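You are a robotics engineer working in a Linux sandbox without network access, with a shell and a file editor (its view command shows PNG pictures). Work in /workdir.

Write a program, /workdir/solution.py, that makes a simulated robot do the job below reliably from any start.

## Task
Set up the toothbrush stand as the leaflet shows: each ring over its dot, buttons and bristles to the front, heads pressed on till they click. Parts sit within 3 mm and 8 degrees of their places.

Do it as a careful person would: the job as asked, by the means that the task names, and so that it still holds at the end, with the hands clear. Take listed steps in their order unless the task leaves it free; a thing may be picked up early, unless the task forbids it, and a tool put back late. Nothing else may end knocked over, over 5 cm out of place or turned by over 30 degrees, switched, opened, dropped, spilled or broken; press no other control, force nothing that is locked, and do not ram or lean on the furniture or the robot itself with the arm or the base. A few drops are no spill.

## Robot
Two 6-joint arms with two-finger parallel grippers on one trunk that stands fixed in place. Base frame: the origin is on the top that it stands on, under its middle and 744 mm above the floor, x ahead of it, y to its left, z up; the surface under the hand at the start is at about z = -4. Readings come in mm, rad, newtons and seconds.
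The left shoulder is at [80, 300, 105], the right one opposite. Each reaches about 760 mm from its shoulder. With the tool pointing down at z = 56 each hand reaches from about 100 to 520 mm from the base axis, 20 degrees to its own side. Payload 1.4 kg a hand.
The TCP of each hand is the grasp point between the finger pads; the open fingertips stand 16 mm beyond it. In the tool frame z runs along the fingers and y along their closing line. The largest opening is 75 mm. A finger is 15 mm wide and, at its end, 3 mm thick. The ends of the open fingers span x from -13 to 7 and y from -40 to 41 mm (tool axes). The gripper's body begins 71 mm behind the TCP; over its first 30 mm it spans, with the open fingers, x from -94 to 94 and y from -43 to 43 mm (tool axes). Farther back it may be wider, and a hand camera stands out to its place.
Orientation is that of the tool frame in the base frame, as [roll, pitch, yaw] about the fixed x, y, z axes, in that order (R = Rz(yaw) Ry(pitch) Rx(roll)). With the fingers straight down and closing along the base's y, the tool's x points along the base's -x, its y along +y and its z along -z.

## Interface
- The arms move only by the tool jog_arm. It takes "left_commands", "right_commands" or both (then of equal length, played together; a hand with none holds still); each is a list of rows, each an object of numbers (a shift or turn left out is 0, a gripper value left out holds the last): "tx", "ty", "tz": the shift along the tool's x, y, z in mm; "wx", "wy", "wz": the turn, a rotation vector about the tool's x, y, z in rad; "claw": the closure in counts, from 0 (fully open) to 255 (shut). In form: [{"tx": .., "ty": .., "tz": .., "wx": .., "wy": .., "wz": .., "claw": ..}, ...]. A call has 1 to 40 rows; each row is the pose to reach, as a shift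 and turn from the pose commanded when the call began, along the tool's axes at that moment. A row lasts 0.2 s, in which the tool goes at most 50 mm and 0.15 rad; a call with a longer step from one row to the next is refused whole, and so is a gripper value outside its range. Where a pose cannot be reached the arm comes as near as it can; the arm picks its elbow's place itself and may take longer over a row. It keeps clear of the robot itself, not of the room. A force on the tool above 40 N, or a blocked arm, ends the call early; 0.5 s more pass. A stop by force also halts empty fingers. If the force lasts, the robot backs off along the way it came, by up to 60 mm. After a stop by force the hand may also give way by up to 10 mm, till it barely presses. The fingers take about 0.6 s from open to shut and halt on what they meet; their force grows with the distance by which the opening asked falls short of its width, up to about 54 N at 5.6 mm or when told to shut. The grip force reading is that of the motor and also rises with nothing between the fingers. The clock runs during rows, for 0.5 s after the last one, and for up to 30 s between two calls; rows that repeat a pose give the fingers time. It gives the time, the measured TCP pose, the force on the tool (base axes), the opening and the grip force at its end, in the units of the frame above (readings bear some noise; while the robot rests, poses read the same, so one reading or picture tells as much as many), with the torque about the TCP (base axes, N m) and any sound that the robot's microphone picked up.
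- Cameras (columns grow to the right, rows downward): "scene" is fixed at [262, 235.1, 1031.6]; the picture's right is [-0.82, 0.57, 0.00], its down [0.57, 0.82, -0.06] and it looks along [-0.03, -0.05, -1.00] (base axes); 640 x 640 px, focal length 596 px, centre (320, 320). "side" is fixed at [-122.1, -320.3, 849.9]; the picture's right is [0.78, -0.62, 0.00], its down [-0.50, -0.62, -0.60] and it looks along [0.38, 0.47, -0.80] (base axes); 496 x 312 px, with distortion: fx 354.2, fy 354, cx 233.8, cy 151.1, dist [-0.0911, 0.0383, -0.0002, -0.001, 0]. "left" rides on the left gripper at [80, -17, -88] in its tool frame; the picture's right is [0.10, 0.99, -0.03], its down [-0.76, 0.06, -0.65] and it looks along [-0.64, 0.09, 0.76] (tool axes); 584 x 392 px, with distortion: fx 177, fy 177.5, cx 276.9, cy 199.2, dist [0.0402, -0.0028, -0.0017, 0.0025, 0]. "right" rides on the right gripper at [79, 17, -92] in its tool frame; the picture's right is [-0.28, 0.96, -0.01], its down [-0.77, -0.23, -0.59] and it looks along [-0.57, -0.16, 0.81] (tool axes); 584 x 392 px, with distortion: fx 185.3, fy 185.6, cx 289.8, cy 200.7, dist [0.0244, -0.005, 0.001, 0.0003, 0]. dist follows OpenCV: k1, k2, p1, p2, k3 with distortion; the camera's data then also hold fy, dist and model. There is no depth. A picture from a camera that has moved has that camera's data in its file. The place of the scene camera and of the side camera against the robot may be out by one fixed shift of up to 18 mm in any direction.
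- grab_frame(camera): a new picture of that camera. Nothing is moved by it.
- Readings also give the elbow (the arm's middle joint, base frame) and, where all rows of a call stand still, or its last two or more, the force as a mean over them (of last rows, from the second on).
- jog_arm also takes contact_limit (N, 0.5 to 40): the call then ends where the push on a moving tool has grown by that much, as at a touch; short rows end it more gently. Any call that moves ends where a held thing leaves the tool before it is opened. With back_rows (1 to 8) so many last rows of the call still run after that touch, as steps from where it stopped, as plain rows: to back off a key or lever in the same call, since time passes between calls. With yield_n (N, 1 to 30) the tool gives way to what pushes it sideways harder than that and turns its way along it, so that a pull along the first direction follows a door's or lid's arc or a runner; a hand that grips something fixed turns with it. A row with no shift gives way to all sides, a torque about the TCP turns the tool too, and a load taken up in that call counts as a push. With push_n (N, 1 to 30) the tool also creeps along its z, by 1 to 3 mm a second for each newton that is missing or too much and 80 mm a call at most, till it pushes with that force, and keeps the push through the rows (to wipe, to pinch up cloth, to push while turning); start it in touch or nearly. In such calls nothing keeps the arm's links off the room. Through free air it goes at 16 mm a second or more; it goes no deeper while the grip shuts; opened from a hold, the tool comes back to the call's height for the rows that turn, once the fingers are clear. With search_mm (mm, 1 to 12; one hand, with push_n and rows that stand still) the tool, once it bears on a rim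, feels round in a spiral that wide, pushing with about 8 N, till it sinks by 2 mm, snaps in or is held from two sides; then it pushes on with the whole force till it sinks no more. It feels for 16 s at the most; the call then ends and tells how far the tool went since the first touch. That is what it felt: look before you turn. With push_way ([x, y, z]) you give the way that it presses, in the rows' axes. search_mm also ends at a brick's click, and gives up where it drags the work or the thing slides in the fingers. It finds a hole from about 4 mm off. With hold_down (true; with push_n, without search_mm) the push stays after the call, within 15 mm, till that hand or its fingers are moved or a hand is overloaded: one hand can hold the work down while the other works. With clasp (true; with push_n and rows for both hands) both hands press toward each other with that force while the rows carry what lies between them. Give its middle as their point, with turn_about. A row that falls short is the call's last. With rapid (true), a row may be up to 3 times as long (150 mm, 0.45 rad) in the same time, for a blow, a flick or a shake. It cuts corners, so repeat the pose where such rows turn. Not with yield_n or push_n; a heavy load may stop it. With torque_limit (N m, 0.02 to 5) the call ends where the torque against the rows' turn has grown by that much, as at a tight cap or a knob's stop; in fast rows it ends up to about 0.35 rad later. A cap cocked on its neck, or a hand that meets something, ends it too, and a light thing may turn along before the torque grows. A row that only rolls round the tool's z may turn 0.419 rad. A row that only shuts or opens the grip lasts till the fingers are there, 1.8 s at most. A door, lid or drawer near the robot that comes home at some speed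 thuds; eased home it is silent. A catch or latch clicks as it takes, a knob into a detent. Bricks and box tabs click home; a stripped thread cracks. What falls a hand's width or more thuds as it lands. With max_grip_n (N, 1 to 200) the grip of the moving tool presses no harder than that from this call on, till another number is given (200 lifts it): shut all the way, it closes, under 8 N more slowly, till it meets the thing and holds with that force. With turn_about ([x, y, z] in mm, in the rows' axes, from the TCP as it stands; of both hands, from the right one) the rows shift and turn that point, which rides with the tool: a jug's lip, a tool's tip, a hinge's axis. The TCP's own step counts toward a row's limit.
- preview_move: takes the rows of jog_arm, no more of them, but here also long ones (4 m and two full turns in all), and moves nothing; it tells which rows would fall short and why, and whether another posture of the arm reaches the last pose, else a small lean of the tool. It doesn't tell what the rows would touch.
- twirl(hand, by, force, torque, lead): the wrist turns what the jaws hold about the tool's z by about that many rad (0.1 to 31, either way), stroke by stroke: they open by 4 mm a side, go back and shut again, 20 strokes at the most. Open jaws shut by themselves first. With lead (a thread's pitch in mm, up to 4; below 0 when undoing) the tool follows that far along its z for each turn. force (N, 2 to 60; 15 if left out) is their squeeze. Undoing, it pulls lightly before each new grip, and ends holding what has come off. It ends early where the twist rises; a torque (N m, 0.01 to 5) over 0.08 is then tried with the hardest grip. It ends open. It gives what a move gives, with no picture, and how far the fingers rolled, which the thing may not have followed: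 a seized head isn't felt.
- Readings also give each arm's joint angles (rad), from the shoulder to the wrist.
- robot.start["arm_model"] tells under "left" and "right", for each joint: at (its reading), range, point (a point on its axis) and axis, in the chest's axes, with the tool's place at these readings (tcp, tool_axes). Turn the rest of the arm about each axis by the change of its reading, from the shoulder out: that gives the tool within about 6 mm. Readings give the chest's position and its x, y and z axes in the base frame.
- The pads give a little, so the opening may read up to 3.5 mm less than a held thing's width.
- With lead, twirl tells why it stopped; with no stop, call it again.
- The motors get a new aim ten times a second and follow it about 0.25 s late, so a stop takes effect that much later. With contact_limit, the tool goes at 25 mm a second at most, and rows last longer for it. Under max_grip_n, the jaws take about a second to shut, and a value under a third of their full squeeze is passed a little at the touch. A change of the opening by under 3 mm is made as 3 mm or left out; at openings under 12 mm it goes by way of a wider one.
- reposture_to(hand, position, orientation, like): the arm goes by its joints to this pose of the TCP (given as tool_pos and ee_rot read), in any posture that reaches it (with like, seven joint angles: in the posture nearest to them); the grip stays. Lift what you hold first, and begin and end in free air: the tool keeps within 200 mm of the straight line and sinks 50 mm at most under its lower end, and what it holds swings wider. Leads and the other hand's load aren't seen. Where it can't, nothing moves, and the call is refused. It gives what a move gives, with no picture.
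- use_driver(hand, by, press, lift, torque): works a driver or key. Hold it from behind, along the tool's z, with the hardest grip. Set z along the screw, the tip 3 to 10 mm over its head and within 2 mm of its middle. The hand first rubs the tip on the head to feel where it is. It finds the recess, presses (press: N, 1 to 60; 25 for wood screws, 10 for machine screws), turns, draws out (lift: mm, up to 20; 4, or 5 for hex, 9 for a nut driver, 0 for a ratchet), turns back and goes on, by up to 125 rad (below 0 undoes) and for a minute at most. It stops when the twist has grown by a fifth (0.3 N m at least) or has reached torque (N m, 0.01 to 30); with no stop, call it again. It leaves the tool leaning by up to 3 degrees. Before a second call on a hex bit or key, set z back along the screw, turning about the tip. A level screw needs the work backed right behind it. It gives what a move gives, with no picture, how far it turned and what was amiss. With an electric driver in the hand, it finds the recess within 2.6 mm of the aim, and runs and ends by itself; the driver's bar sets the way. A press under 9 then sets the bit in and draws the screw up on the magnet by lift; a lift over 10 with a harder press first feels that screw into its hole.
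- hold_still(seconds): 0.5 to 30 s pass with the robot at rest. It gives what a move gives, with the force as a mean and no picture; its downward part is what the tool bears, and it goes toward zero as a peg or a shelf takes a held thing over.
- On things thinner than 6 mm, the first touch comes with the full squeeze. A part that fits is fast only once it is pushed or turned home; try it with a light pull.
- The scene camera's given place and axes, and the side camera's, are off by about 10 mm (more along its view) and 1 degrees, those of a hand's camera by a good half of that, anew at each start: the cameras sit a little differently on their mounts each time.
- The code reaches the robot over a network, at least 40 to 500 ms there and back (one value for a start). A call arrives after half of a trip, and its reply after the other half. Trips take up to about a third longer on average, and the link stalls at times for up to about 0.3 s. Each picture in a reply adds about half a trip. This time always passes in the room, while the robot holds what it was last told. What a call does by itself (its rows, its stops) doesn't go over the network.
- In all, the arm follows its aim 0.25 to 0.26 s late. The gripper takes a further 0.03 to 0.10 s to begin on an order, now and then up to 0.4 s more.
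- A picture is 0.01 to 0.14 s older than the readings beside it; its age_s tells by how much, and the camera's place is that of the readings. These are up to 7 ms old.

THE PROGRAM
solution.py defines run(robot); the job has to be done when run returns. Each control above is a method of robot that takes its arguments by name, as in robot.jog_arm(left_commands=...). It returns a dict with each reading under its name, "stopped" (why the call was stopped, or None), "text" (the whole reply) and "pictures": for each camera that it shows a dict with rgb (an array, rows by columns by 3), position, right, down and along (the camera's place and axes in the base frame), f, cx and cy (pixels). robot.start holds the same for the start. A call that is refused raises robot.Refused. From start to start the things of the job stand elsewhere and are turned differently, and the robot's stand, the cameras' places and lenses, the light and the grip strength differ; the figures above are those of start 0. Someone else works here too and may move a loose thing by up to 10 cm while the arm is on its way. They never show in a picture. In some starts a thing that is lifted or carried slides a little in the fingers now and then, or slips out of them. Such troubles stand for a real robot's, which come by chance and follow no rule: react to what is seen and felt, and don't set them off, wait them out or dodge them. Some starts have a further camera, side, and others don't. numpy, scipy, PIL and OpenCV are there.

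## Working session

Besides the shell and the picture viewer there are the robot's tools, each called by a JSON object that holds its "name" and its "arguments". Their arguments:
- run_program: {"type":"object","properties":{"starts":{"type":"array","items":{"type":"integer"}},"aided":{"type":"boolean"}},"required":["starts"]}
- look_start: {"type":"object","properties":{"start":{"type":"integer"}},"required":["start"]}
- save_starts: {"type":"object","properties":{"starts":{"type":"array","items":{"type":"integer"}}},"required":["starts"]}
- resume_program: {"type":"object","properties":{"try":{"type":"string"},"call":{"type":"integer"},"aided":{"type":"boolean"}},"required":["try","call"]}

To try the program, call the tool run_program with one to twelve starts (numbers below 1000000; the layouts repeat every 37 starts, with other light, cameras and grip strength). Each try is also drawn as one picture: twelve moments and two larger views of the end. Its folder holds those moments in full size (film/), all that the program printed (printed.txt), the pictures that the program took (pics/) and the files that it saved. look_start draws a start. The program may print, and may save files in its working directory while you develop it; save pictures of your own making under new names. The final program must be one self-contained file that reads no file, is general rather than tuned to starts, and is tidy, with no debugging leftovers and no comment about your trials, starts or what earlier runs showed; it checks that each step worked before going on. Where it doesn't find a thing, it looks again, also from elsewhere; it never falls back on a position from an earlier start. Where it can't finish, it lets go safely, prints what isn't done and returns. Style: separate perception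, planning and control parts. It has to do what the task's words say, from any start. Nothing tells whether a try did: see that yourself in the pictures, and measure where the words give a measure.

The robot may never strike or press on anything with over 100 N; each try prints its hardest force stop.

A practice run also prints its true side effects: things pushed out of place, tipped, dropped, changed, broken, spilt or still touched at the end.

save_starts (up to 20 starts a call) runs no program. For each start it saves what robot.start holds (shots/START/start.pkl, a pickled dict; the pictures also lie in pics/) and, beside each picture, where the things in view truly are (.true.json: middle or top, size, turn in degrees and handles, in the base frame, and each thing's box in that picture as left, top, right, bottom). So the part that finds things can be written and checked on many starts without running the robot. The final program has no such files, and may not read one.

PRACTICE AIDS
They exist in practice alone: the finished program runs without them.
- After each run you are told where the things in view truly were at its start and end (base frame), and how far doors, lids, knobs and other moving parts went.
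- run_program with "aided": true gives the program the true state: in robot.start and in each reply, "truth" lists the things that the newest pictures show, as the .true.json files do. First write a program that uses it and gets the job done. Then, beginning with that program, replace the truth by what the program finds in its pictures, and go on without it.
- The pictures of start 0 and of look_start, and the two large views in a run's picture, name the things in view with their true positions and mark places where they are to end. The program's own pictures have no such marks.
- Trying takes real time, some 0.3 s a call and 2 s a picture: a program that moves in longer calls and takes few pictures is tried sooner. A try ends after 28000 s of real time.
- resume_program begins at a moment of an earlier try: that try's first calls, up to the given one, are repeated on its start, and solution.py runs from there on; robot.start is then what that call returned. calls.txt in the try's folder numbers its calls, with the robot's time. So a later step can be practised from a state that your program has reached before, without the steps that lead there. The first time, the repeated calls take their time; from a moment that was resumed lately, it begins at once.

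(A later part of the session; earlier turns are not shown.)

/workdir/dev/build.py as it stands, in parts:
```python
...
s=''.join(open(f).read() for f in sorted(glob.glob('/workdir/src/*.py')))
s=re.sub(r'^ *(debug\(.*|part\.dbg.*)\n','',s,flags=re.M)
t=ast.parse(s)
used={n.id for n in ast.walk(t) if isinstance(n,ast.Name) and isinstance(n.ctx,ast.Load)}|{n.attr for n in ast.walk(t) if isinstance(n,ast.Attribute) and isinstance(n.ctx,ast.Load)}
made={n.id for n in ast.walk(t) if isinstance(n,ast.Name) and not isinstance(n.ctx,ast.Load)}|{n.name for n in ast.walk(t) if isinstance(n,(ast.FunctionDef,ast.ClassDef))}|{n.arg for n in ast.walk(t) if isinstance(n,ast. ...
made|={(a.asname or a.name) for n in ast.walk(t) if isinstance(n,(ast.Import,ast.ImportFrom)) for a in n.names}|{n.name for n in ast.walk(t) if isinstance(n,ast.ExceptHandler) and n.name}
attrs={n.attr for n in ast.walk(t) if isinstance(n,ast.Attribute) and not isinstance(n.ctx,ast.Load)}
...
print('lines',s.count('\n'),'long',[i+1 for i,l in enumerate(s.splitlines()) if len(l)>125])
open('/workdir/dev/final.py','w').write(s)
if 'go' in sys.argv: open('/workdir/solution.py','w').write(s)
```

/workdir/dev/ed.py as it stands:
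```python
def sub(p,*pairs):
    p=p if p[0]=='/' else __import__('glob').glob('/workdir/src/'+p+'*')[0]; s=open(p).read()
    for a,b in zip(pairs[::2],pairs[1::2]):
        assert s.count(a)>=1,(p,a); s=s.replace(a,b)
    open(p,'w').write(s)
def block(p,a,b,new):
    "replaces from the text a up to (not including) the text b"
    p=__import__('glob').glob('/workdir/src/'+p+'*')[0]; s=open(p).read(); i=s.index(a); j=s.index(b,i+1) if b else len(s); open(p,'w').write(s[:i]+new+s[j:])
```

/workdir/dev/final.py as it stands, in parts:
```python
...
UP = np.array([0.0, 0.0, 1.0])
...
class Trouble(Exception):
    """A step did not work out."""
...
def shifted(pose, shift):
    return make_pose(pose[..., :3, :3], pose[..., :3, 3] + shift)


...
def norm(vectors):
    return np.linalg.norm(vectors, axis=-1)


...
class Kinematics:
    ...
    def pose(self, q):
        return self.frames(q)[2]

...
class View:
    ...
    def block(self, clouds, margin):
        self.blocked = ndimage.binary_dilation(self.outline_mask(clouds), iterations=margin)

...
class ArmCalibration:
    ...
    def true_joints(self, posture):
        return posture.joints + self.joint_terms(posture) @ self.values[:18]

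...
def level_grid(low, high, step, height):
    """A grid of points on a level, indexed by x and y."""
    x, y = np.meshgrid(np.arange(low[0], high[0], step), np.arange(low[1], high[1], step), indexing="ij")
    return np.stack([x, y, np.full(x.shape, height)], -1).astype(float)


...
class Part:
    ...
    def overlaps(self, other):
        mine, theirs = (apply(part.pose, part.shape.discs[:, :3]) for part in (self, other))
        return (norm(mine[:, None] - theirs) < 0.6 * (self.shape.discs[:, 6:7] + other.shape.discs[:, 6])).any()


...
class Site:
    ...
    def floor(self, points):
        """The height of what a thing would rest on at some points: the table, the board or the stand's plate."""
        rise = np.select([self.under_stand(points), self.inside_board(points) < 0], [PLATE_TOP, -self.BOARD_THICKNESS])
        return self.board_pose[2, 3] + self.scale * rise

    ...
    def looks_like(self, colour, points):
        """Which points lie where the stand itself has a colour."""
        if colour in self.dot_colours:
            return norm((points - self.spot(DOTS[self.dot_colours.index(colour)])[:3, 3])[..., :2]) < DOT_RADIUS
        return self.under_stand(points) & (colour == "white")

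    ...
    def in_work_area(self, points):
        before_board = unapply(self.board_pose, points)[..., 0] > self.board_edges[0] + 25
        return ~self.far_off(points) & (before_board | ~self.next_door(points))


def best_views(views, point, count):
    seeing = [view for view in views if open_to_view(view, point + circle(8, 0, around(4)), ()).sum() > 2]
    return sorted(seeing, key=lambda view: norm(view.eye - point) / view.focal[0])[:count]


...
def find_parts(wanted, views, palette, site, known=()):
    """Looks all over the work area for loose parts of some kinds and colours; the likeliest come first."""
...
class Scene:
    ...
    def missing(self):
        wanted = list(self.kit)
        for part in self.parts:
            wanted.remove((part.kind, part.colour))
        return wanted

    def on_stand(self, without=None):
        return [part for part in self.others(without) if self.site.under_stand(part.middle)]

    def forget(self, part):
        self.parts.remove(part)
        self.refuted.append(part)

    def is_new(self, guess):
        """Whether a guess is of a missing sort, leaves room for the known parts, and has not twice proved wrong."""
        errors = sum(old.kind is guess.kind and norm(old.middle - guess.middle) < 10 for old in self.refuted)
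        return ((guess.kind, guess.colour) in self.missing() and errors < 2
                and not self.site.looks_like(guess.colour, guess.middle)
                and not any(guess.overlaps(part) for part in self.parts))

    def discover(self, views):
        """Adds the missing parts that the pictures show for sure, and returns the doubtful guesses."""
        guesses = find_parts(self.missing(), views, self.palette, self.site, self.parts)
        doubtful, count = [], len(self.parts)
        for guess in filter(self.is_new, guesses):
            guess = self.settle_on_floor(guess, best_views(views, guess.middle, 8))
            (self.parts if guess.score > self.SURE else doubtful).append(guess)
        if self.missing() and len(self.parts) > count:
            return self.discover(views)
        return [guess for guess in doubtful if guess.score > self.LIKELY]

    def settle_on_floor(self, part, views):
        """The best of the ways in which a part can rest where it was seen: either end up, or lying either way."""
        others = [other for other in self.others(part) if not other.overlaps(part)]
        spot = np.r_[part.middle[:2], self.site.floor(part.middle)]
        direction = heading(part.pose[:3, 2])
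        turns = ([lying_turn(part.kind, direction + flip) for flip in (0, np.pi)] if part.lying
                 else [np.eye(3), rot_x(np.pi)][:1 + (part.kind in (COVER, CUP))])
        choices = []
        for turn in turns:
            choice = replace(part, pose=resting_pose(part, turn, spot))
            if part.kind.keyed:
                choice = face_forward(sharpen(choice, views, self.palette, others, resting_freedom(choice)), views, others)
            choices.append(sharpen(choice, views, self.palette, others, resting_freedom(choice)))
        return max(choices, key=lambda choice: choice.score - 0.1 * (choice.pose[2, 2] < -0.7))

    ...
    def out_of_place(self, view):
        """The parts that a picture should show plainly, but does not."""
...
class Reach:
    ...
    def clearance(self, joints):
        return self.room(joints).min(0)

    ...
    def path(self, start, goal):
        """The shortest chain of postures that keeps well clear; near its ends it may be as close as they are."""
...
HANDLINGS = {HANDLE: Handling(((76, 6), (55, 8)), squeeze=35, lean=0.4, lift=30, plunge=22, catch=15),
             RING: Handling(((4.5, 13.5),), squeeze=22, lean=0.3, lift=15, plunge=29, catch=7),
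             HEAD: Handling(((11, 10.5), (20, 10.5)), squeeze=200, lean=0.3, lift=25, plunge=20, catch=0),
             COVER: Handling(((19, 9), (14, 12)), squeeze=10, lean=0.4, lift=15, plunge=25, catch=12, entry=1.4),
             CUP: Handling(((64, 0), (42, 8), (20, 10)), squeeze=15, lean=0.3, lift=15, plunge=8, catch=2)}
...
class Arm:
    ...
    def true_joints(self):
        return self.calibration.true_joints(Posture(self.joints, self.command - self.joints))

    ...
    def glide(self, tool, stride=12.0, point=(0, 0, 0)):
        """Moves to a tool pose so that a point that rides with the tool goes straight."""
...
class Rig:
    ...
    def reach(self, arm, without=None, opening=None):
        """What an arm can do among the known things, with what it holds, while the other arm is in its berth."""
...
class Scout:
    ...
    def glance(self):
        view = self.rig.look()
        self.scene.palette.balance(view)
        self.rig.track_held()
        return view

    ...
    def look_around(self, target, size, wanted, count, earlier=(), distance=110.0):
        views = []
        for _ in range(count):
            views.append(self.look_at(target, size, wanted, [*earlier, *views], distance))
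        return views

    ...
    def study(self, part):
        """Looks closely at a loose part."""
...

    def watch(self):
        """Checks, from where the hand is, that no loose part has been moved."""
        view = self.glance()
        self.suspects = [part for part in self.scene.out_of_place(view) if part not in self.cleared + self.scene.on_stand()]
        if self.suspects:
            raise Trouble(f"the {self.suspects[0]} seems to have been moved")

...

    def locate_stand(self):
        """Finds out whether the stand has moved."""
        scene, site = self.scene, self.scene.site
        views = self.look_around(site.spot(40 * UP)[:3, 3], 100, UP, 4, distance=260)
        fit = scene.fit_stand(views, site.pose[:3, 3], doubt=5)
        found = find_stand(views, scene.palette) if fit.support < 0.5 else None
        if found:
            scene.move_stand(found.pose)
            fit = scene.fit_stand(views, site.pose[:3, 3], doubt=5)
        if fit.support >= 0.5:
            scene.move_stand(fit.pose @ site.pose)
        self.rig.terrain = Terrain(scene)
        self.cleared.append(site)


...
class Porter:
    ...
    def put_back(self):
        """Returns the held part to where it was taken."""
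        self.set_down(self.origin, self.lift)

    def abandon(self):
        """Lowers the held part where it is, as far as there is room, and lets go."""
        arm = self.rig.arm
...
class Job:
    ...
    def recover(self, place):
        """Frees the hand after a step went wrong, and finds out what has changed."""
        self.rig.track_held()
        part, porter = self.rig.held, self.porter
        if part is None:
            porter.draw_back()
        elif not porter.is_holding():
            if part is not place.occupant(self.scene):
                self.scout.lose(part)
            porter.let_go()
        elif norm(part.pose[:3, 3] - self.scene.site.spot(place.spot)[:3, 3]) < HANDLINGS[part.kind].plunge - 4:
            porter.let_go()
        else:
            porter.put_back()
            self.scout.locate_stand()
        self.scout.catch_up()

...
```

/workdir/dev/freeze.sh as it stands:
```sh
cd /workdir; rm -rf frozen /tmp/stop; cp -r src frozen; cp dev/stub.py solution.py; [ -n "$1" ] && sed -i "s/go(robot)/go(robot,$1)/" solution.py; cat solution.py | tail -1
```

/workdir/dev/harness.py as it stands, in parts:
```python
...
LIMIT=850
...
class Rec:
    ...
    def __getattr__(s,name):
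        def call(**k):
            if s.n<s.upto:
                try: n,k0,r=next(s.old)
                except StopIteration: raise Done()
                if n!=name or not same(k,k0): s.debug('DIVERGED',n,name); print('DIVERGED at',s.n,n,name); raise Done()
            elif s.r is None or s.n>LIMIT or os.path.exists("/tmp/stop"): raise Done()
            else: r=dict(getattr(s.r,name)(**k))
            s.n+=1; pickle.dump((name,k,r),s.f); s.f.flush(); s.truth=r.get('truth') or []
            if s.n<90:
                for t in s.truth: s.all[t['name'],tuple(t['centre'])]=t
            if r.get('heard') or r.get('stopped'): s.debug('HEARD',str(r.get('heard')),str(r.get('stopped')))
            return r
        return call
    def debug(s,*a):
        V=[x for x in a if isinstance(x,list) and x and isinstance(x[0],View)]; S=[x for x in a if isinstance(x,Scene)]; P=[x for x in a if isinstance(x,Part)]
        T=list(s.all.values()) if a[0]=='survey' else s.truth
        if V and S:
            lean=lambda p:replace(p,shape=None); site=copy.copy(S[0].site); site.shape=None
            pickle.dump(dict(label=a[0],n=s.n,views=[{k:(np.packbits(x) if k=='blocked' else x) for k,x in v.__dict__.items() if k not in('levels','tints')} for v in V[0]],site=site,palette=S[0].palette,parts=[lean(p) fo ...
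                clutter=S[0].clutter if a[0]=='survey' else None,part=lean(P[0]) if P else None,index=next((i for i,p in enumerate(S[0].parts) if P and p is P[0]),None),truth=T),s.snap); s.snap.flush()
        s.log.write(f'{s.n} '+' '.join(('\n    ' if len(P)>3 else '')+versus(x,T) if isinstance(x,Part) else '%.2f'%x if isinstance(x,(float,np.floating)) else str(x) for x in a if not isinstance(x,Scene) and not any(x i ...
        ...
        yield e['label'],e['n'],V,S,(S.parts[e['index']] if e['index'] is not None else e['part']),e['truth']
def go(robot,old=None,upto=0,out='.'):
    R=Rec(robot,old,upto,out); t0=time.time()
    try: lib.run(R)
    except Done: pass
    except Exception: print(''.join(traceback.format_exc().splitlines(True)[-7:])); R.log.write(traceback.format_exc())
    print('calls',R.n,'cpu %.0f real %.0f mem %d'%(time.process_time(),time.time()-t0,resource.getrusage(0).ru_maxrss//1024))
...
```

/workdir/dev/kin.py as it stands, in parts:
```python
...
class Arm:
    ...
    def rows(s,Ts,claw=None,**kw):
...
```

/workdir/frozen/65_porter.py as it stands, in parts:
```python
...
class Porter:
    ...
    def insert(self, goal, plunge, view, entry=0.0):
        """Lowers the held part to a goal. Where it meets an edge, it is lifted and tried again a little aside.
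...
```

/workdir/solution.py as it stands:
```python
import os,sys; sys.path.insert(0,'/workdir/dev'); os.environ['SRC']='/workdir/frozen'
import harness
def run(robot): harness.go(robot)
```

```bash
cd /workdir && cat > /tmp/e.py <<'EOF'
import sys; sys.path.insert(0,'/workdir/dev')
from ed import *
sub('70','''HANDLINGS[part.kind].plunge - 4:''','''HANDLINGS[part.kind].catch:''')
sub('65','''        """Returns the held part to where it was taken."""
''','''        """Returns the held part to where it was taken."""
        arm = self.rig.arm
        if self.rig.reach(arm).clearance(arm.true_joints[None])[0] < 4:
            arm.glide(shifted(arm.tool, HANDLINGS[self.rig.held.kind].plunge * UP))
''')
block('60','    def watch(self):','    def locate_stand','''    def suspect(self, view):
        """Notes the loose parts that a picture does not show in their places."""
        settled = self.suspects + self.cleared + self.scene.on_stand()
        self.suspects += [part for part in self.scene.out_of_place(view) if part not in settled]

    def watch(self):
        """Checks, from where the hand is, that no loose part has been moved."""
        view = self.glance()
        debug("watch", [view], self.scene)
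        self.suspect(view)
        if self.suspects:
            raise Trouble(f"the {self.suspects[0]} seems to have been moved")

    def study_suspects(self):
        while self.suspects:
            self.cleared.append(self.suspects.pop())
            if self.cleared[-1] in self.scene.parts:
                with contextlib.suppress(Trouble):
                    self.study(self.cleared[-1])

    def catch_up(self):
        """Looks after the parts that seem to have moved, and for those that were lost."""
        self.study_suspects()
        while self.lost:
            part = self.lost.pop()
            self.search((part.kind, part.colour), part.middle, 250)

    def confirm(self, guess):
        """Takes a guess for a part only if close-ups bear it out."""
        self.scene.parts.append(guess)
        try:
            self.study(guess)
        except Trouble:
            self.scene.forget(guess)
            self.lost = [part for part in self.lost if part is not guess]

    def search(self, sort, near, radius):
        """Looks ever farther around a point, until no part of some sort is missing."""
        scene, site, views = self.scene, self.scene.site, []
        offsets = level_grid((-960, -960), (961, 961), 160, 0).reshape(-1, 3)
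        spots = near + np.array(sorted(offsets[norm(offsets) < radius], key=norm))
        spots[:, 2] = site.floor(spots) + 10
        spots = spots[site.in_work_area(spots) & (spots[:, 0] > -60) & (spots[:, 0] < 620)]
        for spot in [*spots[:1], *spots]:
            if sort not in scene.missing():
                return
            with contextlib.suppress(Trouble):
                views = views[-6:] + self.look_around(spot, 70, UP, 2, views[-2:], 190)
                self.suspect(views[-1])
                self.study_suspects()
                debug("search", views, scene, str(sort[1]), spot.round())
                for guess in filter(scene.is_new, scene.guesses(views)):
                    debug("   guess", guess)
                    self.confirm(guess)

''')
block('26','    def forget(self','    def settle_on_floor','''    def forget(self, part):
        if part in self.parts:
            self.parts.remove(part)
            self.refuted.append(part)

    def is_buried(self, point):
        """Whether a point lies under clutter that is higher than a lying part."""
        return any(cv2.pointPolygonTest(cv2.convexHull(np.float32(outline[:, :2])), point[:2], True) > -3
                   for outline, top in self.clutter if top > self.site.pose[2, 3] + 35)

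    def is_new(self, guess):
        """Whether a guess is of a missing sort, leaves room for all that is known, and has not twice proved wrong."""
        errors = sum(old.kind is guess.kind and norm(old.middle - guess.middle) < 10 for old in self.refuted)
        return ((guess.kind, guess.colour) in self.missing() and errors < 2
                and not self.site.looks_like(guess.colour, guess.middle) and not self.is_buried(guess.middle)
                and not any(guess.overlaps(part) for part in self.parts))

    def guesses(self, views):
        """Where some pictures seem to show missing parts; the likeliest come first."""
        for guess in filter(self.is_new, find_parts(self.missing(), views, self.palette, self.site, self.parts)):
            guess = self.settle_on_floor(guess, best_views(views, guess.middle, 8))
            if guess.score > self.LIKELY:
                yield guess

    def discover(self, views):
        """Adds the missing parts that the pictures show for sure, and returns the doubtful guesses."""
        doubtful, count = [], len(self.parts)
        for guess in self.guesses(views):
            (self.parts if guess.score > self.SURE else doubtful).append(guess)
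        return self.discover(views) if self.missing() and len(self.parts) > count else doubtful

''')
sub('/workdir/dev/harness.py','''            else: r=dict(getattr(s.r,name)(**k))
''','''            elif s.pending and name=='jog_arm': r=s.inject(k)
            else: r=dict(getattr(s.r,name)(**k))
''','''    def debug(s,*a):
''','''    pending=False; drops=0; rng=None
    def inject(s,k):
        s.pending=False; key=[x for x in k if x.endswith('_commands')][0]; rows=k[key]; i=int(s.rng.integers(0,max(len(rows)-4,1)))
        wide=float(np.clip((76-s.width-12)/.3,0,255)); rows=rows[:i]+[dict(x,claw=wide) for x in rows[i:i+3]]
        s.r.jog_arm(**{key:rows}); r=dict(s.r.jog_arm(**{key:[dict(claw=255)]*3})); r['stopped']='INJECTED drop'; return r
    def debug(s,*a):
        if a[0]=='gripped': s.width=a[1]
        if a[0]=='lifted' and s.drops:
            s.rng=s.rng or np.random.default_rng(int(abs(s.start['left_tool_pos'][0])*10)); s.pending=s.rng.random()<s.drops
''',"def go(robot,old=None,upto=0,out='.'):\n    R=Rec(robot,old,upto,out);","def go(robot,old=None,upto=0,out='.',drops=0,limit=1300):\n    global LIMIT; LIMIT=limit\n    R=Rec(robot,old,upto,out); R.drops=drops;",
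"clutter=S[0].clutter if a[0]=='survey' else None","clutter=S[0].clutter if a[0] in('survey','search') else None")
EOF
python /tmp/e.py && python dev/build.py && sh dev/freeze.sh
```

```text
unused ['force', 'on_level', 'reversible']
undefined []
lines 2475 long [1098]
def run(robot): harness.go(robot)
```

{"name": "run_program", "arguments": {"starts": [0,2,4,9,3,7], "aided": true}}

```text
start 0: the program ran to its end; ended at 1437 s after 660 calls; force stops 0; side effects: none; picture: runs/025_start0/film.png
truly, at the start (base frame, mm): toothbrush handle middle [272.0, 417.0, 82.0], turned -67.0 degrees; pink ring middle [331.0, 289.0, 10.0], turned 130.0 degrees; brush cover middle [227.0, -256.0, 19.0], turned -1.0 degrees; toothbrush handle middle [347.0, 407.0, 82.0], turned 136.0 degrees; teal ring middle [409.0, 319.0, 10.0], turned 122.0 degrees; brush cover middle [120.0, 17.0, 10.0], turned 54.0 degrees; toothbrush handle middle [421.0, 398.0, 82.0], turned -140.0 degrees; yellow ring middle [255.0, 346.0, 10.0], turned 53.0 degrees; brush cover middle [430.0, -11.0, 19.0], turned -177.0 degrees; mint rinsing cup middle [422.0, 142.0, 44.0], turned -120.0 degrees; mint rinsing cup middle [438.0, -122.0, 44.0], turned -122.0 degrees; brush head middle [211.0, -206.0, 42.0], turned -93.0 degrees; brush head middle [265.0, -234.0, 42.0], turned -170.0 degrees; brush head middle [355.0, -205.0, 42.0], turned -164.0 degrees; blue pyjama shorts middle [254.0, -452.0, 29.0], its own corners (two of the hem, then the upper outer ends) [[238.0, -498.0, -3.0], [356.0, -507.0, -3.0], [383.0, -401.0, 1.0], [238.0, -356.0, -1.0]], the middle of its top edge [333.0, -440.0, -3.0], 19% lying open; toothbrush work board middle [446.0, 77.0, 8.0],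 turned -97.0 degrees
truly, at the end (base frame, mm): toothbrush handle middle [281.0, 42.0, 100.0], turned -98.0 degrees; pink ring middle [297.0, 153.0, 152.0], turned -164.0 degrees; brush cover middle [287.0, 97.0, 220.0], turned 112.0 degrees; toothbrush handle middle [289.0, 97.0, 100.0], turned -96.0 degrees; teal ring middle [289.0, 97.0, 152.0], turned 85.0 degrees; brush cover middle [294.0, 152.0, 220.0], turned 129.0 degrees; toothbrush handle middle [296.0, 153.0, 100.0], turned -99.0 degrees; yellow ring middle [282.0, 42.0, 152.0], turned 68.0 degrees; brush cover middle [280.0, 42.0, 220.0], turned -131.0 degrees; mint rinsing cup middle [293.0, 225.0, 62.0], turned -135.0 degrees; mint rinsing cup middle [262.0, -27.0, 62.0], turned -54.0 degrees; brush head middle [280.0, 42.0, 194.0], turned -99.0 degrees; brush head middle [287.0, 97.0, 194.0], turned -94.0 degrees; brush head middle [295.0, 153.0, 194.0], turned -97.0 degrees; blue pyjama shorts middle [254.0, -452.0, 29.0], its own corners (two of the hem, then the upper outer ends) [[238.0, -498.0, -3.0], [356.0, -507.0, -3.0], [383.0, -401.0, 1.0], [238.0, -356.0, -1.0]], the middle of its top edge [333.0, -440.0, -3.0], 19% lying open; green coupling middle [273.0, 581.0, 13.0], turned -107.0 degrees
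[660] The toothbrush stand is set up.
calls 660 cpu 111 real 1532 mem 427

start 2: the program ran to its end; ended at 1932 s after 800 calls; force stops 0; side effects: none; picture: runs/025_start2/film.png
truly, at the start (base frame, mm): toothbrush handle middle [315.0, 372.0, 73.0], turned -168.0 degrees; pink ring middle [341.0, 267.0, 4.0], turned -19.0 degrees; brush cover middle [138.0, -93.0, 5.0], turned -30.0 degrees; toothbrush handle middle [386.0, 359.0, 73.0], turned -128.0 degrees; teal ring middle [290.0, 309.0, 4.0], turned 9.0 degrees; brush cover middle [328.0, -155.0, 13.0], turned -136.0 degrees; toothbrush handle middle [456.0, 346.0, 73.0], turned 137.0 degrees; yellow ring middle [456.0, 255.0, 4.0], turned 163.0 degrees; brush cover middle [369.0, -123.0, 13.0], turned 20.0 degrees; mint rinsing cup middle [498.0, 136.0, 37.0], turned -112.0 degrees; mint rinsing cup middle [431.0, -50.0, 37.0], turned 59.0 degrees; brush head middle [210.0, -201.0, 35.0], turned -146.0 degrees; brush head middle [286.0, -207.0, 35.0], turned -127.0 degrees; brush head middle [354.0, -256.0, 35.0], turned -107.0 degrees; blue pyjama shorts middle [245.0, -479.0, 24.0], its own corners (two of the hem, then the upper outer ends) [[226.0, -524.0, -8.0], [344.0, -540.0, -7.0], [377.0, -435.0, -4.0], [234.0, -383.0, -6.0]], the middle of its top edge [324.0, -472.0, -7.0], 19% lying open; toothbrush stand middle [304.0, 68.0, 19.0], turned -100.0 degrees
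truly, at the end (base frame, mm): toothbrush handle middle [315.0, 65.0, 91.0], turned -101.0 degrees; pink ring middle [324.0, 118.0, 141.0], turned 45.0 degrees; brush cover middle [323.0, 119.0, 205.0], turned 65.0 degrees; toothbrush handle middle [306.0, 14.0, 91.0], turned -101.0 degrees; teal ring middle [315.0, 65.0, 141.0], turned -107.0 degrees; brush cover middle [313.0, 66.0, 205.0], turned -115.0 degrees; toothbrush handle middle [324.0, 118.0, 91.0], turned -101.0 degrees; yellow ring middle [305.0, 14.0, 141.0], turned 122.0 degrees; brush cover middle [303.0, 14.0, 205.0], turned -101.0 degrees; mint rinsing cup middle [325.0, 187.0, 54.0], turned -166.0 degrees; mint rinsing cup middle [282.0, -49.0, 54.0], turned 101.0 degrees; brush head middle [305.0, 14.0, 180.0], turned -102.0 degrees; brush head middle [323.0, 119.0, 180.0], turned -100.0 degrees; brush head middle [314.0, 66.0, 180.0], turned -93.0 degrees; blue pyjama shorts middle [245.0, -479.0, 24.0], its own corners (two of the hem, then the upper outer ends) [[226.0, -524.0, -8.0], [344.0, -540.0, -7.0], [377.0, -435.0, -4.0], [234.0, -383.0, -6.0]], the middle of its top edge [324.0, -472.0, -7.0], 19% lying open; green coupling middle [317.0, 551.0, 8.0], turned -110.0 degrees
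[555] blue cover (right): the right arm was stopped: stopped in row 18 (right hand): the held thing left the tool; the commanded pose is
[674] blue cover (right): the blue cover does not go down
[800] The toothbrush stand is set up.
calls 800 cpu 109 real 2137 mem 431

start 4: the program ran to its end; ended at 3952 s after 1301 calls; force stops 0; side effects: none; picture: runs/025_start4/film.png
truly, at the start (base frame, mm): toothbrush handle middle [269.0, 348.0, 79.0], turned -47.0 degrees; pink ring middle [311.0, 244.0, 12.0], turned 162.0 degrees; brush cover middle [-6.0, -128.0, 12.0], turned 7.0 degrees; toothbrush handle middle [338.0, 337.0, 79.0], turned -31.0 degrees; teal ring middle [266.0, 244.0, 12.0], turned 25.0 degrees; brush cover middle [118.0, -29.0, 12.0], turned -53.0 degrees; toothbrush handle middle [406.0, 326.0, 79.0], turned 91.0 degrees; yellow ring middle [416.0, 235.0, 12.0], turned -95.0 degrees; brush cover middle [337.0, -186.0, 21.0], turned -1.0 degrees; mint rinsing cup middle [369.0, -6.0, 44.0], turned 26.0 degrees; mint rinsing cup middle [435.0, -179.0, 44.0], turned -173.0 degrees; brush head middle [179.0, -204.0, 42.0], turned -66.0 degrees; brush head middle [262.0, -225.0, 42.0], turned -54.0 degrees; brush head middle [316.0, -220.0, 42.0], turned -44.0 degrees; toothbrush work board middle [420.0, 29.0, 10.0], turned -99.0 degrees; toothbrush stand middle [265.0, 53.0, 26.0], turned -99.0 degrees
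truly, at the end (base frame, mm): toothbrush handle middle [276.0, 53.0, 96.0], turned -99.0 degrees; pink ring middle [312.0, 244.0, 12.0], turned 162.0 degrees; brush cover middle [274.0, 52.0, 207.0], turned -99.0 degrees; toothbrush handle middle [268.0, 0.0, 96.0], turned -99.0 degrees; teal ring middle [276.0, 52.0, 144.0], turned -33.0 degrees; brush cover middle [118.0, -29.0, 12.0], turned -53.0 degrees; toothbrush handle middle [288.0, 122.0, 56.0], turned -78.0 degrees; yellow ring middle [268.0, 1.0, 144.0], turned -131.0 degrees; brush cover middle [266.0, 1.0, 207.0], turned 43.0 degrees; mint rinsing cup middle [369.0, -6.0, 44.0], turned 26.0 degrees; mint rinsing cup middle [435.0, -179.0, 44.0], turned -173.0 degrees; brush head middle [266.0, 0.0, 183.0], turned -99.0 degrees; brush head middle [262.0, -225.0, 42.0], turned -54.0 degrees; brush head middle [275.0, 53.0, 183.0], turned -98.0 degrees; toothbrush work board middle [420.0, 29.0, 10.0], turned -99.0 degrees; toothbrush stand middle [265.0, 54.0, 26.0], turned -99.0 degrees
[205] white handle (left): the white handle is not where it should be
[243] white handle (left): the part cannot be gripped where it is
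[251] white handle (left): the part cannot be gripped where it is
[260] white handle (left): the white handle is not where it should be
[995] white handle (left): the part cannot be gripped where it is
[1004] white handle (left): the part cannot be gripped where it is
calls 1301 cpu 398 real 3334 mem 447

start 9: the program ran to its end; ended at 2310 s after 1002 calls; force stops 0; side effects: none; picture: runs/025_start9/film.png
truly, at the start (base frame, mm): toothbrush handle middle [231.0, 392.0, 75.0], turned 135.0 degrees; pink ring middle [219.0, 328.0, 6.0], turned -173.0 degrees; brush cover middle [337.0, -142.0, 15.0], turned -16.0 degrees; toothbrush handle middle [301.0, 391.0, 75.0], turned 64.0 degrees; teal ring middle [350.0, 321.0, 6.0], turned -59.0 degrees; brush cover middle [194.0, -26.0, 15.0], turned -176.0 degrees; toothbrush handle middle [372.0, 390.0, 75.0], turned -167.0 degrees; yellow ring middle [277.0, 302.0, 6.0], turned -100.0 degrees; brush cover middle [419.0, -105.0, 15.0], turned -37.0 degrees; mint rinsing cup middle [440.0, 189.0, 39.0], turned 158.0 degrees; mint rinsing cup middle [444.0, 21.0, 39.0], turned -101.0 degrees; brush head middle [211.0, -226.0, 37.0], turned -112.0 degrees; brush head middle [287.0, -191.0, 37.0], turned -39.0 degrees; brush head middle [340.0, -186.0, 37.0], turned -106.0 degrees; blue pyjama shorts middle [296.0, -456.0, 26.0], its own corners (two of the hem, then the upper outer ends) [[285.0, -503.0, -5.0], [403.0, -500.0, -5.0], [419.0, -391.0, -2.0], [270.0, -363.0, -4.0]], the middle of its top edge [373.0, -436.0, -5.0], 19% lying open; toothbrush work board middle [428.0, 91.0, 4.0], turned -91.0 degrees
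truly, at the end (base frame, mm): toothbrush handle middle [279.0, 94.0, 92.0], turned -90.0 degrees; pink ring middle [280.0, 146.0, 141.0], turned 101.0 degrees; brush cover middle [277.0, 41.0, 205.0], turned 142.0 degrees; toothbrush handle middle [279.0, 41.0, 92.0], turned -92.0 degrees; teal ring middle [279.0, 94.0, 141.0], turned -83.0 degrees; brush cover middle [278.0, 147.0, 205.0], turned 138.0 degrees; toothbrush handle middle [280.0, 146.0, 92.0], turned -92.0 degrees; yellow ring middle [279.0, 41.0, 141.0], turned 154.0 degrees; brush cover middle [277.0, 94.0, 205.0], turned 31.0 degrees; mint rinsing cup middle [265.0, -25.0, 56.0], turned 67.0 degrees; mint rinsing cup middle [269.0, 214.0, 56.0], turned -125.0 degrees; brush head middle [278.0, 146.0, 181.0], turned -91.0 degrees; brush head middle [277.0, 94.0, 181.0], turned -94.0 degrees; brush head middle [277.0, 41.0, 181.0], turned -91.0 degrees; blue pyjama shorts middle [296.0, -456.0, 26.0], its own corners (two of the hem, then the upper outer ends) [[285.0, -503.0, -5.0], [403.0, -500.0, -5.0], [419.0, -391.0, -2.0], [270.0, -363.0, -4.0]], the middle of its top edge [373.0, -436.0, -5.0], 19% lying open; green coupling middle [202.0, 573.0, 10.0], turned -101.0 degrees
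[118] white handle (middle): the pink ring seems to have been moved
[477] blue cover (middle): the right arm was stopped: stopped in row 19 (right hand): the held thing left the tool; the commanded pose i
[660] mint cup (right): the mint cup does not go down
[681] mint cup (right): the mint cup is not where it should be
[768] mint cup (right): the mint cup does not go down
[789] mint cup (right): the mint cup seems to have been moved
[1002] The toothbrush stand is set up.
calls 1002 cpu 155 real 2427 mem 452

start 3: the program ran to its end; ended at 1296 s after 638 calls; force stops 0; side effects: none; picture: runs/025_start3/film.png
truly, at the start (base frame, mm): toothbrush handle middle [333.0, 419.0, 84.0], turned 61.0 degrees; pink ring middle [456.0, 266.0, 12.0], turned 169.0 degrees; brush cover middle [127.0, 36.0, 13.0], turned -157.0 degrees; toothbrush handle middle [406.0, 405.0, 84.0], turned -29.0 degrees; teal ring middle [323.0, 343.0, 12.0], turned 54.0 degrees; brush cover middle [373.0, -145.0, 22.0], turned 144.0 degrees; toothbrush handle middle [479.0, 392.0, 84.0], turned -12.0 degrees; yellow ring middle [363.0, 315.0, 12.0], turned 145.0 degrees; brush cover middle [415.0, -102.0, 22.0], turned 93.0 degrees; mint rinsing cup middle [202.0, 328.0, 23.0], turned 125.0 degrees; mint rinsing cup middle [431.0, -2.0, 47.0], turned 5.0 degrees; brush head middle [234.0, -204.0, 44.0], turned -117.0 degrees; brush head middle [318.0, -203.0, 44.0], turned -86.0 degrees; brush head middle [375.0, -228.0, 44.0], turned -112.0 degrees; blue pyjama shorts middle [266.0, -444.0, 32.0], its own corners (two of the hem, then the upper outer ends) [[247.0, -489.0, 0.0], [364.0, -505.0, 0.0], [397.0, -400.0, 3.0], [255.0, -348.0, 2.0]], the middle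 of its top edge [345.0, -437.0, 0.0], 19% lying open; toothbrush stand middle [321.0, 104.0, 28.0], turned -100.0 degrees
truly, at the end (base frame, mm): toothbrush handle middle [342.0, 156.0, 102.0], turned -100.0 degrees; pink ring middle [342.0, 156.0, 154.0], turned 150.0 degrees; brush cover middle [341.0, 156.0, 220.0], turned -101.0 degrees; toothbrush handle middle [322.0, 48.0, 102.0], turned -100.0 degrees; teal ring middle [332.0, 102.0, 154.0], turned 68.0 degrees; brush cover middle [330.0, 103.0, 220.0], turned -153.0 degrees; toothbrush handle middle [332.0, 102.0, 102.0], turned -102.0 degrees; yellow ring middle [322.0, 48.0, 154.0], turned 127.0 degrees; brush cover middle [320.0, 48.0, 220.0], turned 158.0 degrees; mint rinsing cup middle [344.0, 226.0, 64.0], turned -89.0 degrees; mint rinsing cup middle [299.0, -19.0, 64.0], turned 39.0 degrees; brush head middle [331.0, 102.0, 195.0], turned -98.0 degrees; brush head middle [341.0, 156.0, 195.0], turned -101.0 degrees; brush head middle [321.0, 48.0, 195.0], turned -101.0 degrees; blue pyjama shorts middle [266.0, -444.0, 32.0], its own corners (two of the hem, then the upper outer ends) [[247.0, -489.0, 0.0], [364.0, -505.0, 0.0], [397.0, -400.0, 3.0], [255.0, -348.0, 2.0]], the middle of its top edge [345.0, -437.0, 0.0], 19% lying open; green coupling middle [341.0, 586.0, 16.0], turned -110.0 degrees
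[638] The toothbrush stand is set up.
calls 638 cpu 115 real 1416 mem 411

start 7: the program ran to its end; ended at 3057 s after 1301 calls; force stops 0; side effects: none; picture: runs/025_start7/film.png
truly, at the start (base frame, mm): toothbrush handle middle [159.0, 451.0, 82.0], turned 153.0 degrees; pink ring middle [237.0, 386.0, 10.0], turned -162.0 degrees; brush cover middle [221.0, -205.0, 20.0], turned -95.0 degrees; toothbrush handle middle [233.0, 458.0, 82.0], turned 140.0 degrees; teal ring middle [316.0, 392.0, 10.0], turned -164.0 degrees; brush cover middle [343.0, -240.0, 11.0], turned 70.0 degrees; toothbrush handle middle [306.0, 465.0, 82.0], turned -35.0 degrees; yellow ring middle [192.0, 361.0, 10.0], turned -140.0 degrees; brush cover middle [422.0, -100.0, 20.0], turned -170.0 degrees; mint rinsing cup middle [396.0, 163.0, 44.0], turned -154.0 degrees; mint rinsing cup middle [349.0, 21.0, 44.0], turned -9.0 degrees; brush head middle [230.0, -152.0, 42.0], turned -140.0 degrees; brush head middle [285.0, -146.0, 42.0], turned 2.0 degrees; brush head middle [375.0, -138.0, 42.0], turned -115.0 degrees; blue pyjama shorts middle [329.0, -397.0, 30.0], its own corners (two of the hem, then the upper outer ends) [[323.0, -445.0, -2.0], [440.0, -429.0, -2.0], [444.0, -319.0, 1.0], [293.0, -307.0, 0.0]], the middle of its top edge [403.0, -369.0, -2.0], 19% lying open; toothbrush leaflet middle [560.0, 236.0, 137.0], turned -85.0 degrees
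truly, at the end (base frame, mm): toothbrush handle middle [240.0, 201.0, 100.0], turned -85.0 degrees; pink ring middle [240.0, 201.0, 152.0], turned -114.0 degrees; brush cover middle [249.0, 89.0, 218.0], turned -112.0 degrees; toothbrush handle middle [249.0, 91.0, 100.0], turned -85.0 degrees; teal ring middle [243.0, 146.0, 152.0], turned -124.0 degrees; brush cover middle [243.0, 146.0, 218.0], turned 139.0 degrees; toothbrush handle middle [244.0, 146.0, 100.0], turned -83.0 degrees; yellow ring middle [250.0, 91.0, 152.0], turned -120.0 degrees; brush cover middle [236.0, 201.0, 218.0], turned -143.0 degrees; mint rinsing cup middle [245.0, 21.0, 62.0], turned 177.0 degrees; mint rinsing cup middle [148.0, 221.0, 38.0], turned 150.0 degrees; brush head middle [243.0, 146.0, 193.0], turned -92.0 degrees; brush head middle [249.0, 89.0, 192.0], turned 17.0 degrees; brush head middle [238.0, 201.0, 192.0], turned -83.0 degrees; toothbrush work board middle [400.0, 161.0, 8.0], turned -85.0 degrees; blue pyjama shorts middle [329.0, -397.0, 30.0], its own corners (two of the hem, then the upper outer ends) [[323.0, -445.0, -2.0], [440.0, -429.0, -2.0], [444.0, -319.0, 1.0], [293.0, -307.0, 0.0]], the middle of its top edge [403.0, -369.0, -2.0], 19% lying open
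[224] teal ring (middle): the left arm was stopped: stopped in row 13 (left hand): the held thing left the tool; the commanded pose is n
[622] blue cover (middle): the blue cover seems to have been moved
[813] mint cup (left): the mint cup is not where it should be
[910] mint cup (left): the mint cup is not where it should be
[1255] mint cup (left): the part is not in sight
calls 1301 cpu 286 real 3277 mem 454
```

```bash
cd /workdir/dev && awk '$1>=160 && $1<=262' ../runs/025_start4/log.txt | cut -c1-170; python trace.py 025_start4 | cut -c1-200 | head -20
```

```text
161 jam white handle [283 104 144] y171 t1 s0.59 {d[ -2.1 -18.3  29. ] dy7 t16}
163    lower 30.00 [-4.38  0.14  3.28] [ 0.1 -1.3  3.2]
166    lower 24.50 [-4.38 -7.76  6.43] [-1.7 -2.3  6.3]
168 jam white handle [284 102 128] y171 t1 s0.59 {d[ -1.4 -21.1  28.5] dy7 t22}
170    lower 30.00 [ 0.52 -2.67  1.09] [0.5 0.4 3.7]
173    lower 24.50 [ 0.32 -8.67  4.43] [ 0.4 -2.4  5.2]
175 jam white handle [281 103 123] y171 t1 s0.59 {d[ -2.  -26.3  25.5] dy8 t32}
177    lower 30.00 [-2.56  1.55 -2.62] [ 0.5 -0.5 -0.7]
180    lower 24.50 [ 0.41 -0.25 -0.65] [ 0.4 -0.7 -1.5]
181    lower 20.00 [-1.04  0.35  0.17] [ 0.9 -1.1  1.1]
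182    lower 13.17 [-0.7  -4.87  4.6 ] [ 0.  -1.5  4.6]
184 jam white handle [285 103 113] y171 t0 s0.59 {d[ -1.7 -27.7  23.9] dy9 t36}
186    lower 30.00 [-0.56  2.21 -3.35] [ 2.1 -1.5  0.3]
190    lower 24.50 [-0.44  0.71 -0.44] [-0.7  0.3 -1.2]
191    lower 20.00 [ 0.37 -0.46 -0.4 ] [ 1.6 -0.3 -0.8]
192    lower 13.17 [-1.13 -2.39  2.37] [ 0.4 -0.6  2.1]
193    lower 6.33 [ 1.22 -1.16  1.36] [-0.7 -0.4  1.2]
194    lower -0.50 [-0.69 -4.31  1.47] [-0.1 -1.4  2.2]
195 down white handle [280  99  97] y171 t1 s0.59 {d[ -3.5 -33.7  18.5] dy10 t50}
201 examine white handle [280  99  97] y171 t1 s0.59 {d[ -7.5 -21.7  41.5] dy-11 t74}
201    found white handle [283 104  98] y-37 t0 s0.27 {d[ -4.3 -17.5  41.7] dy141 t74}
205 examine white handle [280  99  97] y171 t1 s0.59 {d[ -7.5 -21.7  41.5] dy-11 t74}
205    found white handle [283 103  97] y-26 t0 s0.19 {d[ -4.  -17.7  41.3] dy152 t74}
205 PRINT white handle (left): the white handle is not where it should be
209 search white [280.  99.  36.]
209    guess white handle [ 467 -199   22] y-162 t90 s0.50 {d[ 199.1 -199.2  -74.5] dy27 t0}
214 examine white handle [ 467 -199   22] y-162 t90 s0.50 {d[ 199.1 -199.2  -74.5] dy27 t0}
214    found white handle [ 466 -198   22] y17 t90 s0.00 {d[ 198.  -198.1  -74.3] dy-154 t0}
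218 examine white handle [ 467 -199   22] y-162 t90 s0.50 {d[ 199.1 -199.2  -74.5] dy27 t0}
218    found white handle [ 467 -200   22] y14 t89 s0.00 {d[ 198.9 -199.6  -74.3] dy-157 t0}
218    guess white handle [270 218  22] y148 t90 s0.38 {d[-16.7  97.  -34.3] dy-34 t74}
223 examine white handle [270 218  22] y148 t90 s0.38 {d[-16.7  97.  -34.3] dy-34 t74}
223    found white handle [272 218  21] y-34 t88 s0.20 {d[-15.3  97.4 -34.9] dy144 t74}
227 examine white handle [270 218  22] y148 t90 s0.38 {d[-16.7  97.  -34.3] dy-34 t74}
227    found white handle [270 219  21] y-37 t91 s0.21 {d[-16.9  97.5 -35.2] dy141 t74}
227    guess white handle [510 158  22] y-11 t91 s0.41 {d[223.4  37.  -34.4] dy167 t74}
231 examine white handle [510 158  22] y-11 t91 s0.41 {d[223.4  37.  -34.4] dy167 t74}
231    found white handle [511 159  21] y-13 t89 s0.35 {d[223.8  37.8 -34.8] dy165 t74}
235 examine white handle [510 158  22] y-11 t91 s0.41 {d[223.4  37.  -34.4] dy167 t74}
235    found white handle [511 157  21] y-9 t90 s0.33 {d[223.8  36.4 -35.4] dy169 t74}
239 examine white handle [511 158  21] y-9 t90 s0.33 {d[223.7  36.6 -35.1] dy169 t74}
239    found white handle [512 156  22] y-8 t90 s0.35 {d[224.9  35.1 -34.2] dy170 t74}
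243 examine white handle [511 158  21] y-9 t90 s0.33 {d[223.7  36.6 -35.1] dy169 t74}
243    found white handle [513 159  20] y-14 t89 s0.36 {d[225.6  37.6 -35.6] dy164 t74}
243 PRINT white handle (left): the part cannot be gripped where it is
247 examine white handle [512 158  21] y-14 t89 s0.36 {d[225.   37.3 -35.5] dy164 t74}
247    found white handle [512 158  21] y-12 t91 s0.24 {d[224.6  36.9 -34.8] dy166 t74}
251 examine white handle [512 158  21] y-14 t89 s0.36 {d[225.   37.3 -35.5] dy164 t74}
251    found white handle [512 158  21] y-12 t89 s0.31 {d[224.7  36.6 -35.1] dy166 t74}
251 PRINT white handle (left): the part cannot be gripped where it is
255 examine white handle [512 158  21] y-12 t89 s0.31 {d[224.8  36.8 -35.2] dy166 t74}
255    found white handle [512 158  21] y-27 t93 s0.37 {d[225.5  36.7 -35. ] dy151 t74}
260 examine white handle [512 158  21] y-12 t89 s0.31 {d[224.8  36.8 -35.2] dy166 t74}
260    found white handle [512 157  21] y-4 t88 s0.26 {d[225.1  36.5 -34.7] dy174 t74}
260 PRINT white handle (left): the white handle is not where it should be
196 jog_ l 3 423.0 [283.3  98.2  99.8] [0.5, -0.3, 0.9] 38.4  | handle [283 133  79]->[287 121  56] y-109->-88 t74  
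310 jog_ l 37 797.0 [659.1 498.8 205.5] [-4.7, 0.4, -0.2] 38.4  | chart [694 646 139]->[698 647 142] y-98->-98 t1  
312 jog_ l 34 806.4 [659.3 472.5 180.5] [-4.6, -1.3, 6.2] 38.5  | chart [698 647 142]->[715 648 152] y-98->-98 t9  
314 jog_ l 34 814.6 [599.9 508.6 180.9] [0.1, -1.0, 0.6] 38.4  | chart [715 648 152]->[694 651 139] y-98->-98 t0  
565 jog_ l 33 1669.8 [659.7 435.3 183.7] [-3.4, -3.3, 5.2] 38.5  | chart [694 651 139]->[702 653 144] y-98->-98 t3  
678 jog_ l 36 2119.1 [628.2 468.5 174.7] [-2.0, -0.3, 0.0] 38.4  | chart [702 653 144]->[695 654 139] y-98->-98 t0  
771 jog_ l 30 2458.2 [666.6 445.9 193.2] [-7.8, -1.1, 6.3] 38.2  | chart [695 654 139]->[708 654 151] y-98->-97 t8  
773 jog_ l 29 2465.5 [623.3 514.4 233.7] [-0.6, 0.3, 0.5] 38.4  | chart [708 654 151]->[691 658 139] y-97->-97 t0  
775 jog_ l 32 2473.1 [655.5 456.9 205.1] [-4.3, -1.2, -1.0] 38.4  | chart [691 658 139]->[695 657 142] y-97->-97 t2  
789 jog_ l 31 2516.6 [647.5 501.8 226.9] [0.2, -0.1, 0.7] 38.4  | chart [695 657 142]->[691 657 139] y-97->-97 t0  
1048 jog_ l 21 3407.9 [267.9 257.1  54.6] [2.1, -0.3, 0.3] 33.5  | ring [266 244  12]->[333 306  12] y25->25 t0  
1162 jog_ r 4 3650.8 [278.6  44.9 191. ] [-1.1, -0.8, -1.9] 12.3  | handle [287 121  56]->[288 121  56] y-88->-82 t74  
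```

```bash
cd /workdir/dev && awk '$1>=140 && $1<=160' ../runs/025_start4/log.txt | cut -c1-170; cat tr2.py; python tr2.py 025_start4 148 161 | cut -c1-200
```

```text
141 examine white handle [406 327  79] y17 t0 s0.76 {d[0.1 0.7 0.5] dy16 t0}
141    found white handle [407 326  80] y1 t0 s0.59 {d[ 1.2 -0.2  0.9] dy0 t0}
141 plan white handle (left) left 0.86 True
145 watch
153 at grip white handle [407 326  80] y1 t0 s0.59 {d[0.9 0.1 0.8] dy0 t0} 0.51 [0.1 0.2 0.4]
154 gripped 22.40 25.16 [ 0.2 -0.1 -0.3]
155 lifted white handle [407 326  80] y1 t0 s0.59 {d[ -0.1   1.1 -26.2] dy0 t1}
158 hover white handle [285  93 147] y171 t3 s0.59 {d[ -2.3 -14.6  30.7] dy6 t10} 20.60
158    target 0.84 0.46 [-0.36 -0.89 -0.52] 0.99
159    lower 30.00 [  2.99 -17.34  19.61] [-1.8 -0.9 14.7]
"tr2.py run first last : per call, the true poses of the things within 130 mm of the TCP's plumb line"
from harness import *
it=stream(f'/workdir/runs/{sys.argv[1]}/calls.pkl'); last=next(it); a,b=map(int,sys.argv[2:4]); R=float(sys.argv[4]) if len(sys.argv)>4 else 30
for i,(n,k,r) in enumerate(it,1):
    if 'left_tool_pos' in r: last=r
    if i>b: break
    if i<a: continue
    h='left' if 'left_commands' in k or 'left' in k.values() else 'right'; tcp=np.array(last[h+'_tool_pos'])
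    print(i,n[0],tcp.round(1),np.array(last[h+'_wrist_force']),last[h+'_gripper_width'],*[f"{t['name'].split()[-1][:2]}{np.int_(t['centre'])}y{t['yaw']:.0f}t{t['tilt']}" for t in r.get('truth') or [] if 'yaw' in t and t['name'].split()[-1] in KN and norm((tcp-t['centre'])[:2])<R],r.get('heard') or '')
148 j [407.3 322.5  89.2] [ 0.6 -0.5 -0.8] 38.8 ha[406 326  79]y91t0 
149 j [407.9 322.3  90.2] [1.7 0.2 1.6] 38.8 ha[406 326  79]y91t0 
150 j [406.  321.4  90. ] [1.8 0.1 0.9] 38.8 ha[406 326  79]y91t0 
151 j [407.4 322.9  84.5] [ 1.8 -0.4  0.2] 38.8 ha[406 326  79]y91t0 
152 j [406.8 321.9  85.9] [0.1 0.2 0.4] 38.8 ha[406 326  79]y91t0 
153 g [406.8 321.9  85.9] [0.1 0.2 0.4] 38.8 ha[406 326  79]y91t0 
154 j [406.  321.2  86.3] [ 0.2 -0.1 -0.3] 22.4 ha[408 325  79]y91t1 
155 j [405.3 321.6 112.9] [ 0.4 -0.4 -2.1] 22.4 ha[407 325 106]y91t1 
156 j [304.  139.1 170.2] [ 0.8 -0.3  0. ] 20.7 ha[298 147 134]y-72t5 
157 j [287.4  90.5 152. ] [-0.1  0.   9.8] 20.6 ha[287 108 116]y-105t10 
158 g [287.4  90.5 152. ] [-0.1  0.   9.8] 20.6 ha[287 108 116]y-105t10 
159 j [287.6  89.  151.2] [-1.8 -0.9 14.7] 20.6 ha[286 106 116]y-106t12 
160 j [286.9 101.7 149.5] [-1.1  0.6 -1.7] 20.6 ha[285 122 115]y-106t16 
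161 g [286.9 101.7 149.5] [-1.1  0.6 -1.7] 20.6 ha[285 122 115]y-106t16 
```

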